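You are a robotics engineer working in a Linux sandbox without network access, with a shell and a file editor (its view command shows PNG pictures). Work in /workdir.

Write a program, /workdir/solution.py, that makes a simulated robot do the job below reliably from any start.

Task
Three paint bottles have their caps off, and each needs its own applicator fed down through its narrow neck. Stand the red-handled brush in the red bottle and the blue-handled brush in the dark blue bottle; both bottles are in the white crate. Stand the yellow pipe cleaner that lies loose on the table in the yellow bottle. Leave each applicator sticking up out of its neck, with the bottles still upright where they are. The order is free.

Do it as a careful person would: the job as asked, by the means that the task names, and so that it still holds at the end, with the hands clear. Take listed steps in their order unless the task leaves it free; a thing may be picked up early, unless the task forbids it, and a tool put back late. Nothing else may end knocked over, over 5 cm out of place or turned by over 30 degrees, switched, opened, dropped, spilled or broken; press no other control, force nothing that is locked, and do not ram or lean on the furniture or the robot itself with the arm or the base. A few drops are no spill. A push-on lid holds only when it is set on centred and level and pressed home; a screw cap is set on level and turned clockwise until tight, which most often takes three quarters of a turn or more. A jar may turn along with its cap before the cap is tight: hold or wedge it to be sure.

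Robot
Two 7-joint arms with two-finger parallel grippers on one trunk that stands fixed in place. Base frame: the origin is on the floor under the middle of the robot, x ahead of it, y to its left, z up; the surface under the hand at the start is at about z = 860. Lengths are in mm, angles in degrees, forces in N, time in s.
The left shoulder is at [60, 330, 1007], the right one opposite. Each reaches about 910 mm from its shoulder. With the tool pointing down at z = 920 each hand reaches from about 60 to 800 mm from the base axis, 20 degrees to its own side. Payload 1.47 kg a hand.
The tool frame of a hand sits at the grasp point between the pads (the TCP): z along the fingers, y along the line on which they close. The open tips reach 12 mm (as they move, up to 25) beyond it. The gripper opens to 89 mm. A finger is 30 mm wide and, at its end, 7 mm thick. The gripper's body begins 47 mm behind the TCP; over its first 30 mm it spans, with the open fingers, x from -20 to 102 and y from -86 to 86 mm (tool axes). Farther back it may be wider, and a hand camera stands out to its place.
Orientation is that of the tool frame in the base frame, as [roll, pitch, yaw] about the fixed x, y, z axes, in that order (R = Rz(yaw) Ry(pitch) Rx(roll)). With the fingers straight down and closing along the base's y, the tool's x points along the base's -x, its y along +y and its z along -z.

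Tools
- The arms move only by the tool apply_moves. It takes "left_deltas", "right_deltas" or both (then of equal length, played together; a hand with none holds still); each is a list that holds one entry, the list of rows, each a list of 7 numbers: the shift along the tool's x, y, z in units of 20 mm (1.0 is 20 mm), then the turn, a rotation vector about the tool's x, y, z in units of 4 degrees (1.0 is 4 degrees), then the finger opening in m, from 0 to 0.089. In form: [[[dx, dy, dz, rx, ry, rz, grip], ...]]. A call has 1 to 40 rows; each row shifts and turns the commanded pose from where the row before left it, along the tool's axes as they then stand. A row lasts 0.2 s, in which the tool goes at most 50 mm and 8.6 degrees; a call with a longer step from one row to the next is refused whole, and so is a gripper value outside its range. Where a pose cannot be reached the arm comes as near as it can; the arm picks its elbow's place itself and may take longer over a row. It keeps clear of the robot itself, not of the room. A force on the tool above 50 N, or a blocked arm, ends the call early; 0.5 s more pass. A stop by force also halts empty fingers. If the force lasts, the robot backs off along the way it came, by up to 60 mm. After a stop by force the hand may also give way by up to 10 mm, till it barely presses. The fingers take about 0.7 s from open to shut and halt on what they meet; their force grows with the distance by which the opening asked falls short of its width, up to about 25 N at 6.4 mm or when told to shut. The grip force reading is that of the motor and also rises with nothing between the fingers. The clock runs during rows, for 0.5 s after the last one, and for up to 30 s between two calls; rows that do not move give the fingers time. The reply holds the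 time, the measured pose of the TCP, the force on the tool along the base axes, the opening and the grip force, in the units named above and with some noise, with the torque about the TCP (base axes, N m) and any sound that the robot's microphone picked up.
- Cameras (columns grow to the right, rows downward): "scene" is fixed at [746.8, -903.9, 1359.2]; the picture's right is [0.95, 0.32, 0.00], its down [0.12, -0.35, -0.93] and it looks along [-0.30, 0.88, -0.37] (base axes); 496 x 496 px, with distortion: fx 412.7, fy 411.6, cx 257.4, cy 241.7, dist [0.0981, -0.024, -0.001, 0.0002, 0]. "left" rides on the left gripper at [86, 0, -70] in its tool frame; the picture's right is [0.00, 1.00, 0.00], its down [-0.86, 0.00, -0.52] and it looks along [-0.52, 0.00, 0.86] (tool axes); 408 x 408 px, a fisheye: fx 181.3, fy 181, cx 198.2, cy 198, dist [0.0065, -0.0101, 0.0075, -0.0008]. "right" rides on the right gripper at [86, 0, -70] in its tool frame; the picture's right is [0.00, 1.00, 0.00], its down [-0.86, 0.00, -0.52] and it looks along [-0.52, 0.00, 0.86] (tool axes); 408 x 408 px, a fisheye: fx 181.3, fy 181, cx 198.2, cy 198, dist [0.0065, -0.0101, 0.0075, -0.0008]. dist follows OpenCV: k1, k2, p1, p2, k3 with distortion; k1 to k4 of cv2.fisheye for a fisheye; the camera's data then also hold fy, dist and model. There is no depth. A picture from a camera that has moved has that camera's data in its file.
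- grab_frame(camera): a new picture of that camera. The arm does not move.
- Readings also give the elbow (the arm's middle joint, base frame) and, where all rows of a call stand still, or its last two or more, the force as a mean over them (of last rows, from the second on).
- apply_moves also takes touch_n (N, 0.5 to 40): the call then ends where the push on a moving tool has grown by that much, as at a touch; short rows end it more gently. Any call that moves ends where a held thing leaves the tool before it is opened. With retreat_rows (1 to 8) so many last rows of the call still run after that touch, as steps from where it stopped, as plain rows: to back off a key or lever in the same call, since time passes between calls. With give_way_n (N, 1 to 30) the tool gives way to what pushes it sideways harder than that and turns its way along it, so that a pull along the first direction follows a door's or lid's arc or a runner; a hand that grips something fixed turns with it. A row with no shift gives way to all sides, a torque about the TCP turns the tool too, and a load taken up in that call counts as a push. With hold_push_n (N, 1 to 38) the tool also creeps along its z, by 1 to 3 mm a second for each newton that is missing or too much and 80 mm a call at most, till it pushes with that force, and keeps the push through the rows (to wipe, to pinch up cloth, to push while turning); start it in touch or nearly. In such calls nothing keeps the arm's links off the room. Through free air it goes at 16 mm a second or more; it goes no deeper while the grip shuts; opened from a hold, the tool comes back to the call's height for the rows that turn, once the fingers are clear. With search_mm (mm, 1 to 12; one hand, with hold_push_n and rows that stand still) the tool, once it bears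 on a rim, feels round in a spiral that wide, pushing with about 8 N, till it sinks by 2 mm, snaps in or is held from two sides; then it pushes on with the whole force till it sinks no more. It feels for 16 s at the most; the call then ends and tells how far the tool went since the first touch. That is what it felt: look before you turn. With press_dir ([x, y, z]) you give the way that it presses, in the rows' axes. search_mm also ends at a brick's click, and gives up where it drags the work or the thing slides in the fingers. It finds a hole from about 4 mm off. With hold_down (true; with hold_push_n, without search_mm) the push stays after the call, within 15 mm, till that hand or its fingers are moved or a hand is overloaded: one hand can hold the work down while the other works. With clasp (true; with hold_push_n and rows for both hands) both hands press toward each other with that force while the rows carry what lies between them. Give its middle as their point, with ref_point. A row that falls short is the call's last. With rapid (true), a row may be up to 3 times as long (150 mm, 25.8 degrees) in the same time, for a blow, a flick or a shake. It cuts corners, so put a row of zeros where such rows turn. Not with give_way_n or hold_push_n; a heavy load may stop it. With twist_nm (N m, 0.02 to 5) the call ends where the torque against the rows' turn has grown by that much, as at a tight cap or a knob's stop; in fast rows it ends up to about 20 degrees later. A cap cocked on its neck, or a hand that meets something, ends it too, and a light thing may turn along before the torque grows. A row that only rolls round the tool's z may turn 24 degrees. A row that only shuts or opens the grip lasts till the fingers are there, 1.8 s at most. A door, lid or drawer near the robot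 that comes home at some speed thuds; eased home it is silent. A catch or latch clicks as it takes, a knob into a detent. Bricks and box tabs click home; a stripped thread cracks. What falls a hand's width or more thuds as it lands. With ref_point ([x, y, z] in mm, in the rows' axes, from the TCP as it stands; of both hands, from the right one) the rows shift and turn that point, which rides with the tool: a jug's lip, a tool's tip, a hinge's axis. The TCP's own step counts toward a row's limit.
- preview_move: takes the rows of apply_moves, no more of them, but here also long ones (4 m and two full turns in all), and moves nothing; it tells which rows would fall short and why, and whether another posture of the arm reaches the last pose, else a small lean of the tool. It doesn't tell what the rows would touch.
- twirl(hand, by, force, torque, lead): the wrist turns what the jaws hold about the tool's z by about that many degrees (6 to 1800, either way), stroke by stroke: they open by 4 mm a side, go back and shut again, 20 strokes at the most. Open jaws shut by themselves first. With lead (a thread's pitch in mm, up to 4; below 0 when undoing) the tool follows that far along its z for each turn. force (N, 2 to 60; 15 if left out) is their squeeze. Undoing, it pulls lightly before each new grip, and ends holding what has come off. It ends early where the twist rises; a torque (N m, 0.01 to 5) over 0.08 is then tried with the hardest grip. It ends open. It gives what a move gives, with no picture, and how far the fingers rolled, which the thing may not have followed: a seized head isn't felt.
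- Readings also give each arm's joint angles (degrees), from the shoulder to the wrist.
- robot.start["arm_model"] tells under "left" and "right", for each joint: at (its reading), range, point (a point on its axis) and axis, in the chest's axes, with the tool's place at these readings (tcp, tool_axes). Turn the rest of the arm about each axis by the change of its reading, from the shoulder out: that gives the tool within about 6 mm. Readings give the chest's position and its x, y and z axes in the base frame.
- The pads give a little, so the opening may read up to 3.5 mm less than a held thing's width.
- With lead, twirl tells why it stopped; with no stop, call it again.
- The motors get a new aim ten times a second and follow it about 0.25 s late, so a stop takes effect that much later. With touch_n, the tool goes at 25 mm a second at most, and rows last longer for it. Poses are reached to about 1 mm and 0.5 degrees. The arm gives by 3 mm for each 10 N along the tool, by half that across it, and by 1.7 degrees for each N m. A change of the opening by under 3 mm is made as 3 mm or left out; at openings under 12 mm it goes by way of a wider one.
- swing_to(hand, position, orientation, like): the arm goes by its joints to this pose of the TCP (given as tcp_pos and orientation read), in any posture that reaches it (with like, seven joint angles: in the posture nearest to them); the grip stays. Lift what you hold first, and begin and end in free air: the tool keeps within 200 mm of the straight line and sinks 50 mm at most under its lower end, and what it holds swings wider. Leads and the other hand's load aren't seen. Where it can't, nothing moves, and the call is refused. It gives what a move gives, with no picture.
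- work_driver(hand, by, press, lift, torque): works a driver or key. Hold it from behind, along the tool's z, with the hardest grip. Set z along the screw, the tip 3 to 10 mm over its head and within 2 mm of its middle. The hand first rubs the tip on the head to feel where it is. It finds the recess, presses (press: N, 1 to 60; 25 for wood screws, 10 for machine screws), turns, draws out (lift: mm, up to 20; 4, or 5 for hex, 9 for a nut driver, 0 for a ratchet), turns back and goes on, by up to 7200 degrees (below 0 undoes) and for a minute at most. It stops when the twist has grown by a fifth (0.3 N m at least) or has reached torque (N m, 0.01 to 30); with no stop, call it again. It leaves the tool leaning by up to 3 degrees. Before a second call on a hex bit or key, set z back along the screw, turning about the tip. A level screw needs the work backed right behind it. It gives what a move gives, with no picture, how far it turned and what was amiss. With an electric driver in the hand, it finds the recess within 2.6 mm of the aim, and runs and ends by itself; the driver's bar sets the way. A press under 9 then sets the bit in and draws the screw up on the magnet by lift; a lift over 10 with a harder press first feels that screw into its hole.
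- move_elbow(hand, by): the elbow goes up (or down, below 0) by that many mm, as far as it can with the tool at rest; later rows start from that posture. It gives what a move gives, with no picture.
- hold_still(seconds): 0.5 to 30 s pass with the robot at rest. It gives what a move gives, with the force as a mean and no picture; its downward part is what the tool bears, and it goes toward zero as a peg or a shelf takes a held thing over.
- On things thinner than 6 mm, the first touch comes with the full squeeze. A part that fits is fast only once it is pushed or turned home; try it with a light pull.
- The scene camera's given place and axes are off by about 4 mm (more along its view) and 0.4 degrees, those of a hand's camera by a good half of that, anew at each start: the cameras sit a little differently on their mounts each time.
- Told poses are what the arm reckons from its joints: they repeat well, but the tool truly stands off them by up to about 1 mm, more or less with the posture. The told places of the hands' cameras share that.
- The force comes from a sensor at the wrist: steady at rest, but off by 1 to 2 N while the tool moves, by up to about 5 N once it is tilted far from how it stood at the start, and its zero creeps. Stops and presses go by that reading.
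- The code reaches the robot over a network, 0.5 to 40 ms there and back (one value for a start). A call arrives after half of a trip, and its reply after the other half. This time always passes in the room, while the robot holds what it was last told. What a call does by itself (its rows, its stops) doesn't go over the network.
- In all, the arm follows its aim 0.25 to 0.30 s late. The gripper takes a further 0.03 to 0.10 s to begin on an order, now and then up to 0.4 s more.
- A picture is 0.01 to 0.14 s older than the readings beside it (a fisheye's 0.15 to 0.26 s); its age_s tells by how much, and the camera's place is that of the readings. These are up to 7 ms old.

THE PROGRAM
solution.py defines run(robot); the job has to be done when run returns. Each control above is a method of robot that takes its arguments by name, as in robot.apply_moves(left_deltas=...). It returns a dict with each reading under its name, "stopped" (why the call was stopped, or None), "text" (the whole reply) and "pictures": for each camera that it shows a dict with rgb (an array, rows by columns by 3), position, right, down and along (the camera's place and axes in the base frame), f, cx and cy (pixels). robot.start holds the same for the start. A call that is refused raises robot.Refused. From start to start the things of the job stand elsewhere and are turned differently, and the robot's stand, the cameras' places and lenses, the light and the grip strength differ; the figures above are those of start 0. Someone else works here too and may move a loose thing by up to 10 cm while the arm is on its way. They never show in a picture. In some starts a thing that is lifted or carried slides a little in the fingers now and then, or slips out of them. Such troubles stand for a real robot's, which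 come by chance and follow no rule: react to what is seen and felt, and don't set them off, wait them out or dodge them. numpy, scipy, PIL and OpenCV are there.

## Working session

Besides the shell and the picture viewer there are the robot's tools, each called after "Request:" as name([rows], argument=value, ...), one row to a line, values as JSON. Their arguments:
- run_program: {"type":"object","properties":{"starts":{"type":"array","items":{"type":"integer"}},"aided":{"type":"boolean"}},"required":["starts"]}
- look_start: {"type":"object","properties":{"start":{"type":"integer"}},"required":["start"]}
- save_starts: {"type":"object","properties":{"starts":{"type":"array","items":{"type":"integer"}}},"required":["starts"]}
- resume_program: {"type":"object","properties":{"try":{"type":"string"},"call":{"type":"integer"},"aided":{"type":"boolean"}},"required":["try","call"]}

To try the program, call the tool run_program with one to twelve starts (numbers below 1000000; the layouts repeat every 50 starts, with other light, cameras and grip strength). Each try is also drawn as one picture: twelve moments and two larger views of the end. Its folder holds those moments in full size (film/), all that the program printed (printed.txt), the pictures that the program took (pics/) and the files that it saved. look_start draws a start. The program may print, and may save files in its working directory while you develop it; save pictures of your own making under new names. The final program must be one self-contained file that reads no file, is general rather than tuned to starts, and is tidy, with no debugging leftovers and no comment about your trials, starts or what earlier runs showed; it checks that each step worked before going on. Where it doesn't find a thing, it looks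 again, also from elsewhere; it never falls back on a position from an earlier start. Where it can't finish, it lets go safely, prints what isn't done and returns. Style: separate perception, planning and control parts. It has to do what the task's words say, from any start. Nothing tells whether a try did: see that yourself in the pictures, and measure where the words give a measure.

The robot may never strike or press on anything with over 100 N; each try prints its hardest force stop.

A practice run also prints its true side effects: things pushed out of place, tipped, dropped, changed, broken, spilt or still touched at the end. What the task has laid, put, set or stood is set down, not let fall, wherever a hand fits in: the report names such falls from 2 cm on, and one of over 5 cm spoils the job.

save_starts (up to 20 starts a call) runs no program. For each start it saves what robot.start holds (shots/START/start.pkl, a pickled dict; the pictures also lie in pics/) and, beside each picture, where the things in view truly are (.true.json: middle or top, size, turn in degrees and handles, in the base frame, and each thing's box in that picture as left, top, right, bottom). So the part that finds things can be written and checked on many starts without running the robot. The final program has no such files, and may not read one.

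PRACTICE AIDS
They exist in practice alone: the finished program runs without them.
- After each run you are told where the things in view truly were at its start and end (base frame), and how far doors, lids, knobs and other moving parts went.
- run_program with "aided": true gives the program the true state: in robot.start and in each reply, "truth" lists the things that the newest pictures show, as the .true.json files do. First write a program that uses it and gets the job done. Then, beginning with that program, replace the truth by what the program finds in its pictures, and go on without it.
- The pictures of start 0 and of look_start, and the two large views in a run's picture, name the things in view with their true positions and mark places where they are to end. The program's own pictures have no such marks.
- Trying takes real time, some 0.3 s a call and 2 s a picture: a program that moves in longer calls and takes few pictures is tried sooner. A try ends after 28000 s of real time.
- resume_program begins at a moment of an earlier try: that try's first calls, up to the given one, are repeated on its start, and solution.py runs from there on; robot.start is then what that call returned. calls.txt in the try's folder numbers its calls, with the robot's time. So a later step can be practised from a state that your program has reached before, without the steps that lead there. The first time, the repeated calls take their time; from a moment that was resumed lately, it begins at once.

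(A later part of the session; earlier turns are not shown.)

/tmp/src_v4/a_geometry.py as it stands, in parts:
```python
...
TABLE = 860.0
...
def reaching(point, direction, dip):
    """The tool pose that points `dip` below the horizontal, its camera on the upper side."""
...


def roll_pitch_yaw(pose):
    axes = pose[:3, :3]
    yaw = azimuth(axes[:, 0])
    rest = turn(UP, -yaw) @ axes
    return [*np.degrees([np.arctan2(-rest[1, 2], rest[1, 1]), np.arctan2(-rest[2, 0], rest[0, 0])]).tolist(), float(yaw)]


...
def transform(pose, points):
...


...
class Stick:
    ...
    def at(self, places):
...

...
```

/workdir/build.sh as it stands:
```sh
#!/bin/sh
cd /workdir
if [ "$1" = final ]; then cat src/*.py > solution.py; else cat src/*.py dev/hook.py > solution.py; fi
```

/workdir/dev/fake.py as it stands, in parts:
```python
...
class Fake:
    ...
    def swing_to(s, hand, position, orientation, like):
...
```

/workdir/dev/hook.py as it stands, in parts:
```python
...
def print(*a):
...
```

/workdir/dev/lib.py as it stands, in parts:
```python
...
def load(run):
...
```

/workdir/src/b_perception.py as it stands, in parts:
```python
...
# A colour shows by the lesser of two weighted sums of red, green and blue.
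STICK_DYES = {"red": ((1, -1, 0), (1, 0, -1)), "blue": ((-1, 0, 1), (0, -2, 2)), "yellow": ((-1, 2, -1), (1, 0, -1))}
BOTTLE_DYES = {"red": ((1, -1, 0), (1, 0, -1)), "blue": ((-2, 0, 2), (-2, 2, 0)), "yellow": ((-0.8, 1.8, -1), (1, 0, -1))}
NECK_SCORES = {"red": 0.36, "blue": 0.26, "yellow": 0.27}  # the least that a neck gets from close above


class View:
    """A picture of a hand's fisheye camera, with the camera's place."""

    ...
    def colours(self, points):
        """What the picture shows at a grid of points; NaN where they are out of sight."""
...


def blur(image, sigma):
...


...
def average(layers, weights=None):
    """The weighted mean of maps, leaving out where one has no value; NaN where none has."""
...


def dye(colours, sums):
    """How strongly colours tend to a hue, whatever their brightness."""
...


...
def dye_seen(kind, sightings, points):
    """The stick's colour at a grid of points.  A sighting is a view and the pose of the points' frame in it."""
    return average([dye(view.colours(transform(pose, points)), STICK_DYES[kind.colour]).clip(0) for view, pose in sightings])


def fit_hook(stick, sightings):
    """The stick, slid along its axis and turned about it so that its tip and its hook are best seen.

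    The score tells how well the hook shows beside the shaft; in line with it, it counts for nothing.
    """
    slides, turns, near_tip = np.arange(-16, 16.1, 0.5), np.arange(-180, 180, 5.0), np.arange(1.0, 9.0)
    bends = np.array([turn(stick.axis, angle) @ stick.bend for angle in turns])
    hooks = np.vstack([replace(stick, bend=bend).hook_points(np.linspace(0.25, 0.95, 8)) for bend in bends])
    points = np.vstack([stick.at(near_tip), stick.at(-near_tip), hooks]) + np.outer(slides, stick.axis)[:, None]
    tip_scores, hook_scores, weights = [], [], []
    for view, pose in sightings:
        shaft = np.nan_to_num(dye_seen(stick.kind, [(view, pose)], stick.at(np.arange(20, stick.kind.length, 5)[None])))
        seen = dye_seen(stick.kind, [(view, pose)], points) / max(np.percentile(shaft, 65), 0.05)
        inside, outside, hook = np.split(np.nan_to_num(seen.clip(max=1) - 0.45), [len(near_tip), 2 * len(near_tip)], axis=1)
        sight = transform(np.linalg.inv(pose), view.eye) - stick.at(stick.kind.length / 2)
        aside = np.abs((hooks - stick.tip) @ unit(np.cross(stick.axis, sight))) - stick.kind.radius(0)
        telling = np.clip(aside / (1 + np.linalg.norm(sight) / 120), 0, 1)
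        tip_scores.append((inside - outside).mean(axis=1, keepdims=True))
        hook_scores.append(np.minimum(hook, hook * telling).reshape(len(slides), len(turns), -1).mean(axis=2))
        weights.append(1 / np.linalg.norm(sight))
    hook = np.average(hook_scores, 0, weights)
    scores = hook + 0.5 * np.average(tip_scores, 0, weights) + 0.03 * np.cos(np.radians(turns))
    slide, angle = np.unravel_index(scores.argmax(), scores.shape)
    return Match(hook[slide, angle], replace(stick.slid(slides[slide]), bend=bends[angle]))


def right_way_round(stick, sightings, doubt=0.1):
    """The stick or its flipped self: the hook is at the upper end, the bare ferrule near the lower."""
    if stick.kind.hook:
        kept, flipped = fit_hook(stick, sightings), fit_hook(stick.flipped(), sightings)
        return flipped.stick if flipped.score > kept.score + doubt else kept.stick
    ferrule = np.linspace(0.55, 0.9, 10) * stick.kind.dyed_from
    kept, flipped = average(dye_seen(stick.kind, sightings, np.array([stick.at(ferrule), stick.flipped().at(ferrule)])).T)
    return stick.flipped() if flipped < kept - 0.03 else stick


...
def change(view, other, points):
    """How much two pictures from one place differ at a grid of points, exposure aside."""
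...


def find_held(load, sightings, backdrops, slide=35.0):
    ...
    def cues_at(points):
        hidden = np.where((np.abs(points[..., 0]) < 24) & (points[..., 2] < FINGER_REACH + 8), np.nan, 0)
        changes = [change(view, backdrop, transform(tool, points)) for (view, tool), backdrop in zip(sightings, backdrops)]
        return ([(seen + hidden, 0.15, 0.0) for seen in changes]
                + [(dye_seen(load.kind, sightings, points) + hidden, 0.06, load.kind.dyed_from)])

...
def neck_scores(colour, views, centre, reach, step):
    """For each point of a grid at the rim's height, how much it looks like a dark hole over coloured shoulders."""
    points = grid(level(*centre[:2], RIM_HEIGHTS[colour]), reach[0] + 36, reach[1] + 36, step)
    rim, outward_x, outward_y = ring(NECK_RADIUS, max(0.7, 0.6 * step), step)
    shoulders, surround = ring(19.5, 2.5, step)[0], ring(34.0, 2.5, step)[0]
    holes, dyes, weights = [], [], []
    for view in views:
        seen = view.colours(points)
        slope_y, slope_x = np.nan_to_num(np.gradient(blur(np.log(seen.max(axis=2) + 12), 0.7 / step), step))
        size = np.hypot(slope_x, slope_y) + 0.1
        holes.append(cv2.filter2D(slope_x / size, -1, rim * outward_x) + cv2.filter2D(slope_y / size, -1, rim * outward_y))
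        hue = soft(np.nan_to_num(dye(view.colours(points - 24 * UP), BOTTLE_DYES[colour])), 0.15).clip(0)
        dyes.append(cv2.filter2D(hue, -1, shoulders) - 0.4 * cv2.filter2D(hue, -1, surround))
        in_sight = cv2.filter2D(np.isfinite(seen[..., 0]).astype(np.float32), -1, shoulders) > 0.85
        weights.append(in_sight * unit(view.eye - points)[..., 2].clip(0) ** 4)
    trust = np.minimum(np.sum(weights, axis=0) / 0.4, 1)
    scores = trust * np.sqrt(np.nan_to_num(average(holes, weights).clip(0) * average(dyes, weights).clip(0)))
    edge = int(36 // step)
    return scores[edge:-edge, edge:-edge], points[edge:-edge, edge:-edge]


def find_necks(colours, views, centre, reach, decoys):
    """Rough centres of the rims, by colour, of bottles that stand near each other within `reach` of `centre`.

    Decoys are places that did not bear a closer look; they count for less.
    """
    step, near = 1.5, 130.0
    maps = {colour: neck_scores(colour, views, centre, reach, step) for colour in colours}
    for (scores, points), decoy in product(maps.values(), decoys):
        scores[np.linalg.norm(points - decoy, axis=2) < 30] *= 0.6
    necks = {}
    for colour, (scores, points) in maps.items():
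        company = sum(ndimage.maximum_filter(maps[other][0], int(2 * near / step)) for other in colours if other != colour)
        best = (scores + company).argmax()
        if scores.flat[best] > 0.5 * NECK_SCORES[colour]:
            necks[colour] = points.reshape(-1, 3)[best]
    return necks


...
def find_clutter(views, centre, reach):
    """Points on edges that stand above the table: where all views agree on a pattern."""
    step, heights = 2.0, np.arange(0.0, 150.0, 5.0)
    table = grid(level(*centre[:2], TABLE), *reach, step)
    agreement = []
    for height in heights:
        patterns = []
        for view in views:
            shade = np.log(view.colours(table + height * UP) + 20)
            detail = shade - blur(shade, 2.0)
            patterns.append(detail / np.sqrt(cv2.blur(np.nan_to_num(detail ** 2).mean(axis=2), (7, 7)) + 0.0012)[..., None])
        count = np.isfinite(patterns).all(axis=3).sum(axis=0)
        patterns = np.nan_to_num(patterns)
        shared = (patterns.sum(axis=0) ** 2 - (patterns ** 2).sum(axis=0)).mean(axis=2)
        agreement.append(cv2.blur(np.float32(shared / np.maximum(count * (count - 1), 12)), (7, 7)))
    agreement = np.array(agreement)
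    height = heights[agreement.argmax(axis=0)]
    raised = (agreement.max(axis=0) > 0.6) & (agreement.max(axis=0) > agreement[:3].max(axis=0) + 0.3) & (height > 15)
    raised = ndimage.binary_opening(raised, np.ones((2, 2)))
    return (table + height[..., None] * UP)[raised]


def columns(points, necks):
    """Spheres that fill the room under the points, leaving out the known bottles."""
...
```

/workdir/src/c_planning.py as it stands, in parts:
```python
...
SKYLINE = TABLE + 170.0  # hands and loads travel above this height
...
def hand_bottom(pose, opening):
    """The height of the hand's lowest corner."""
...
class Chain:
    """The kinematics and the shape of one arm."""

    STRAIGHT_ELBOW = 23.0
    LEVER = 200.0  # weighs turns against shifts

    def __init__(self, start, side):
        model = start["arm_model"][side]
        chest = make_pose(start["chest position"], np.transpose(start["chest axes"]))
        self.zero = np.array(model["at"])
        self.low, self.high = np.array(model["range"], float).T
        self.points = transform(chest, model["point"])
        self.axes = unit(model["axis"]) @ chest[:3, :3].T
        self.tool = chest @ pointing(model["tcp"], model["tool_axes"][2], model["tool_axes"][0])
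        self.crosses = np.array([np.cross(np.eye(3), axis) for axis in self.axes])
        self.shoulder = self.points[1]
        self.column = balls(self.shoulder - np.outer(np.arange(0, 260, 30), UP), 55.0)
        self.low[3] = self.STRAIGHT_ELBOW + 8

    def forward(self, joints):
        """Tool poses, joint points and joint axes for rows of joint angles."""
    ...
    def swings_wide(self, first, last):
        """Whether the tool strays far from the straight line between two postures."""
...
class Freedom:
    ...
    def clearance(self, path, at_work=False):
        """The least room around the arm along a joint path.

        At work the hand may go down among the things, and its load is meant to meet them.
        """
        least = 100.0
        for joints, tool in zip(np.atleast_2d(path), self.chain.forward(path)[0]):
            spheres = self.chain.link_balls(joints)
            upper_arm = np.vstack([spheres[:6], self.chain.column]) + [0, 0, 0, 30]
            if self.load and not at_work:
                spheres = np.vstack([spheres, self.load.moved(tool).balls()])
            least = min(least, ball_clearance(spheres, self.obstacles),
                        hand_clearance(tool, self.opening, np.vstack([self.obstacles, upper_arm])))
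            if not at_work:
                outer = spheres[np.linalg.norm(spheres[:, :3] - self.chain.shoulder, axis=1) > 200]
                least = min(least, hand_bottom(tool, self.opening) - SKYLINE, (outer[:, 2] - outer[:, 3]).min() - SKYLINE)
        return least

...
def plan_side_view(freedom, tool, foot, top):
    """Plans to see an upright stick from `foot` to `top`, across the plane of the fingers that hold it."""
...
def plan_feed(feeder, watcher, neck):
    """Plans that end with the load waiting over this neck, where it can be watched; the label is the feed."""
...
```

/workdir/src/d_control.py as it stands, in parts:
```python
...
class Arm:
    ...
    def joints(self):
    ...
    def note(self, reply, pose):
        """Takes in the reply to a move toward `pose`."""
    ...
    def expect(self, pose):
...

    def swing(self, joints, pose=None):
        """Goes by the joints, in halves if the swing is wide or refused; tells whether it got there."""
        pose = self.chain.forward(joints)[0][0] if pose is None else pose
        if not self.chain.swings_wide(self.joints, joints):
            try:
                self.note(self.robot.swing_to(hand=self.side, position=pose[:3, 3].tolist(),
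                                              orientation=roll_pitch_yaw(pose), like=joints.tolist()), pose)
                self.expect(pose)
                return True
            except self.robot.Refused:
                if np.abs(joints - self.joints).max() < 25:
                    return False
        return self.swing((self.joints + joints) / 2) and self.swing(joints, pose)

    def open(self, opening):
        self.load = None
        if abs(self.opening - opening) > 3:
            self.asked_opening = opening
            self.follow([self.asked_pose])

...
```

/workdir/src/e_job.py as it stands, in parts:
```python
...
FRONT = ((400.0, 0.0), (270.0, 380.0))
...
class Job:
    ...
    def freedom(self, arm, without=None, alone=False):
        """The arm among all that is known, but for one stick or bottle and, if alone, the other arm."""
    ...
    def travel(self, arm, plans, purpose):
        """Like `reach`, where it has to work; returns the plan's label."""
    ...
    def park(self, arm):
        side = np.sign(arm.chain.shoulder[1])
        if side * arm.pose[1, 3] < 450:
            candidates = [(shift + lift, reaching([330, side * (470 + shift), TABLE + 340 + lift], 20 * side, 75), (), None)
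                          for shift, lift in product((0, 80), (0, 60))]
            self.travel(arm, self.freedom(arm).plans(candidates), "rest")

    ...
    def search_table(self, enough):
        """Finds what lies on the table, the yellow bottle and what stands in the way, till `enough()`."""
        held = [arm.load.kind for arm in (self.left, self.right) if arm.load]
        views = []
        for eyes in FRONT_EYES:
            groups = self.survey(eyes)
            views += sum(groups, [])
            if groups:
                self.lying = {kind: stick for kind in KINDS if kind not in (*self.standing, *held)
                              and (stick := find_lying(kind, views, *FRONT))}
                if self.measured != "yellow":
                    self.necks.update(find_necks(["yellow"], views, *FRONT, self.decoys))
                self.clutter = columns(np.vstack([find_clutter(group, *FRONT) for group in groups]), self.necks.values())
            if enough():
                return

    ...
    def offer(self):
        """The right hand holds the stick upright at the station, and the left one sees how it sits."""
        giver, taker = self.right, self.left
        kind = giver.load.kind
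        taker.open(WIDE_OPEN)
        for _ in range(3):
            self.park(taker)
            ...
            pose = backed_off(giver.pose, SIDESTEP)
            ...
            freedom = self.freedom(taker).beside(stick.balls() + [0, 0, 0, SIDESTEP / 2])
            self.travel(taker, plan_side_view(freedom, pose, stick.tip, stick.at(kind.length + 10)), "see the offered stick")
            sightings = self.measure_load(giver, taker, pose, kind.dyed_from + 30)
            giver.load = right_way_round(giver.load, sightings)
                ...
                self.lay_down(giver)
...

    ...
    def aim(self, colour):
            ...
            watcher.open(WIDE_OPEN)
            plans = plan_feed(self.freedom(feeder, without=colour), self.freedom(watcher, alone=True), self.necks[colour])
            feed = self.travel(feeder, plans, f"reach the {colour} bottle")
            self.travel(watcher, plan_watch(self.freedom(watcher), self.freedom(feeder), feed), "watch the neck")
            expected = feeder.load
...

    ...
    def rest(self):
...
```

```bash
cd /workdir; python3 - <<'E'
import pickle
print(pickle.load(open('shots/0/start.pkl','rb'))['arm_model']['right']['range'])
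def sub(path, old, new):
    s=open(path).read(); assert s.count(old)==1,(path,old,s.count(old)); open(path,'w').write(s.replace(old,new))
a='src/a_geometry.py'; b='src/b_perception.py'; c='src/c_planning.py'; d='src/d_control.py'; e='src/e_job.py'
sub(c,'''    STRAIGHT_ELBOW = 23.0
''','''    STRAIGHT_ELBOW = 23.0
    FOLDED_WRIST = 158.0  # beyond this the hand nears the forearm
''')
sub(c,'''        self.low[3] = self.STRAIGHT_ELBOW + 8
''','''        self.low[3], self.high[5] = self.STRAIGHT_ELBOW + 8, self.FOLDED_WRIST
''')
s=open(d).read(); i=s.index('    def swing('); j=s.index('    def open(')
open(d,'w').write(s[:i]+'''    def swing(self, joints, pose=None, halvings=3):
        """Goes by the joints, in halves if the swing is wide or refused; tells whether it got there."""
        pose = self.chain.forward(joints)[0][0] if pose is None else pose
        if not self.chain.swings_wide(self.joints, joints):
            try:
                self.note(self.robot.swing_to(hand=self.side, position=pose[:3, 3].tolist(),
                                              orientation=roll_pitch_yaw(pose), like=joints.tolist()), pose)
                self.expect(pose)
                return True
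            except self.robot.Refused:
                if np.abs(joints - self.joints).max() < 25:
                    return False
        return (halvings > 0 and self.swing((self.joints + joints) / 2, None, halvings - 1)
                and self.swing(joints, pose, halvings - 1))

'''+s[j:])
sub(d,'halvings=3','halvings=4')
sub(a,'''    return [*np.degrees([np.arctan2(-rest[1, 2], rest[1, 1]), np.arctan2(-rest[2, 0], rest[0, 0])]).tolist(), float(yaw)]
''','''    roll, pitch = np.degrees([np.arctan2(-rest[1, 2], rest[1, 1]), np.arctan2(-rest[2, 0], rest[0, 0])])
    return [float(roll), float(pitch), float(yaw)]
''')
sub(b,'''STICK_DYES = {"red": ((1, -1, 0), (1, 0, -1)), "blue": ((-1, 0, 1), (0, -2, 2)), "yellow": ((-1, 2, -1), (1, 0, -1))}
BOTTLE_DYES = {"red": ((1, -1, 0), (1, 0, -1)), "blue": ((-2, 0, 2), (-2, 2, 0)), "yellow": ((-0.8, 1.8, -1), (1, 0, -1))}
''','''STICK_DYES = {"red": ((1, -1, 0), (1, 0, -1)),
              "blue": ((-1, 0, 1), (0, -2, 2)),
              "yellow": ((-1, 2, -1), (1, 0, -1))}
BOTTLE_DYES = {"red": ((1, -1, 0), (1, 0, -1)),
               "blue": ((-2, 0, 2), (-2, 2, 0)),
               "yellow": ((-0.8, 1.8, -1), (1, 0, -1))}
''')
sub(b,'''    return average([dye(view.colours(transform(pose, points)), STICK_DYES[kind.colour]).clip(0) for view, pose in sightings])
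''','''    return average([dye(view.colours(transform(pose, points)), STICK_DYES[kind.colour]).clip(0)
                    for view, pose in sightings])
''')
sub(b,'''        inside, outside, hook = np.split(np.nan_to_num(seen.clip(max=1) - 0.45), [len(near_tip), 2 * len(near_tip)], axis=1)
''','''        evidence = np.nan_to_num(seen.clip(max=1) - 0.45)
        inside, outside, hook = np.split(evidence, [len(near_tip), 2 * len(near_tip)], axis=1)
''')
sub(b,'''    kept, flipped = average(dye_seen(stick.kind, sightings, np.array([stick.at(ferrule), stick.flipped().at(ferrule)])).T)
''','''    points = np.array([stick.at(ferrule), stick.flipped().at(ferrule)])
    kept, flipped = average(dye_seen(stick.kind, sightings, points).T)
''')
sub(b,'''        changes = [change(view, backdrop, transform(tool, points)) for (view, tool), backdrop in zip(sightings, backdrops)]
''','''        changes = [change(view, backdrop, transform(tool, points))
                   for (view, tool), backdrop in zip(sightings, backdrops)]
''')
sub(b,'''        holes.append(cv2.filter2D(slope_x / size, -1, rim * outward_x) + cv2.filter2D(slope_y / size, -1, rim * outward_y))
''','''        holes.append(cv2.filter2D(slope_x / size, -1, rim * outward_x)
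                     + cv2.filter2D(slope_y / size, -1, rim * outward_y))
''')
sub(b,'''        company = sum(ndimage.maximum_filter(maps[other][0], int(2 * near / step)) for other in colours if other != colour)
''','''        company = sum(ndimage.maximum_filter(maps[other][0], int(2 * near / step))
                      for other in colours if other != colour)
''')
sub(b,'''            patterns.append(detail / np.sqrt(cv2.blur(np.nan_to_num(detail ** 2).mean(axis=2), (7, 7)) + 0.0012)[..., None])
''','''            power = cv2.blur(np.nan_to_num(detail ** 2).mean(axis=2), (7, 7))
            patterns.append(detail / np.sqrt(power + 0.0012)[..., None])
''')
sub(c,'''                least = min(least, hand_bottom(tool, self.opening) - SKYLINE, (outer[:, 2] - outer[:, 3]).min() - SKYLINE)
''','''                bottom = min(hand_bottom(tool, self.opening), (outer[:, 2] - outer[:, 3]).min())
                least = min(least, bottom - SKYLINE)
''')
sub(e,'''            candidates = [(shift + lift, reaching([330, side * (470 + shift), TABLE + 340 + lift], 20 * side, 75), (), None)
                          for shift, lift in product((0, 80), (0, 60))]
''','''            places = [(shift + lift, [330, side * (470 + shift), TABLE + 340 + lift])
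                      for shift, lift in product((0, 80), (0, 60))]
            candidates = [(penalty, reaching(place, 20 * side, 75), (), None) for penalty, place in places]
''')
sub(e,'''                self.clutter = columns(np.vstack([find_clutter(group, *FRONT) for group in groups]), self.necks.values())
''','''                raised = np.vstack([find_clutter(group, *FRONT) for group in groups])
                self.clutter = columns(raised, self.necks.values())
''')
sub(e,'''            self.travel(taker, plan_side_view(freedom, pose, stick.tip, stick.at(kind.length + 10)), "see the offered stick")
''','''            plans = plan_side_view(freedom, pose, stick.tip, stick.at(kind.length + 10))
            self.travel(taker, plans, "see the offered stick")
''')
sub(e,'''            plans = plan_feed(self.freedom(feeder, without=colour), self.freedom(watcher, alone=True), self.necks[colour])
''','''            plans = plan_feed(self.freedom(feeder, without=colour), self.freedom(watcher, alone=True),
                              self.necks[colour])
''')
E
awk 'length>120{print FILENAME": "FNR}' src/*.py
cp /tmp/f0.txt /tmp/old0.txt; (python3 dev/fake.py $(seq 0 2 39) > /tmp/f0.txt 2>&1 &  python3 dev/fake.py $(seq 1 2 39) > /tmp/f1.txt 2>&1; wait); cat /tmp/f0.txt /tmp/f1.txt | grep -c '^Done'; cat /tmp/f0.txt /tmp/f1.txt | grep -iE 'setback|not done|error|lay down'; cat /tmp/f0.txt /tmp/f1.txt | grep -v Done | tr '\n' ' ' | sed 's/start /\nstart /g' | sed 's/  */ /g' | grep -E '^start (0|3|6|7|26|28|30|10) ' | cut -c1-210
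```

```text
[[-175.0, 175.0], [-116.0, 118.0], [-175.0, 175.0], [-3.0, 181.0], [-175.0, 175.0], [-95.0, 178.0], [-175.0, 175.0]]
40
lay down pipe cleaner right
lay down pipe cleaner right
lay down blue brush right
start 0 yellow: swerve 0 lean 0 q [ 70. -22. 0. 133. -0. 9. 0.] eye -110 deg 190 [129. -51. 22. 153. -45. 122. 117.] 129 moves, joint travel 3601, top 1323, 20s 
start 6 yellow: swerve 0 lean 0 q [ 66. -45. -0. 148. -0. 17. 0.] eye -90 deg 190 [145. -41. 1. 148. -53. 128. 135.] 121 moves, joint travel 3556, top 1295, 19s 
start 10 yellow: swerve -35 lean 0 q [ 38. -48. 3. 140. 61. 66. -79.] eye 90 deg 150 [ 12. -19. -0. 127. 56. 99. -98.] 121 moves, joint travel 3433, top 1295, 12s 
start 26 lay down pipe cleaner right yellow: swerve 0 lean 0 q [ 68. -14. -0. 126. -0. 8. -0.] eye -45 deg 150 [ -70. -45. -1. 144. 42. 129. -133.] 145 moves, joint travel 3958, top 1295, 18s 
start 28 yellow: swerve 0 lean 0 q [ 68. -45. 0. 148. -0. 17. 0.] eye -90 deg 190 [148. -42. 4. 149. -52. 127. 130.] 124 moves, joint travel 3653, top 1295, 16s 
start 30 yellow: swerve 0 lean 0 q [ 69. -40. 0. 146. -0. 15. 0.] eye -90 deg 190 [150. -45. 8. 151. -49. 129. 128.] 124 moves, joint travel 3681, top 1323, 15s 
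start 3 yellow: swerve 0 lean 0 q [ 61. -36. 0. 143. -0. 13. 0.] eye -110 deg 230 [144. -40. 1. 148. -55. 125. 126.] 124 moves, joint travel 3651, top 1295, 20s 
start 7 yellow: swerve 0 lean 0 q [ 70. -34. 0. 142. -0. 13. 0.] eye -110 deg 190 [149. -42. 5. 150. -53. 125. 116.] 124 moves, joint travel 3604, top 1318, 19s 
```

```bash
cd /workdir; ./build.sh final; cp solution.py /tmp/solution_final1.py; wc -l solution.py; python3 -c "import solution"; grep -nE 'truth|open\(.*["'"'"']r|pickle|print\(' solution.py
```

```text
1529 solution.py
1514:            print(f"Setback: {setback}.")
1527:        print(f"Not done: the {kind.name} does not stand in the {kind.colour} bottle.")
1529:        print("Done: all three applicators stand in their bottles.")
```

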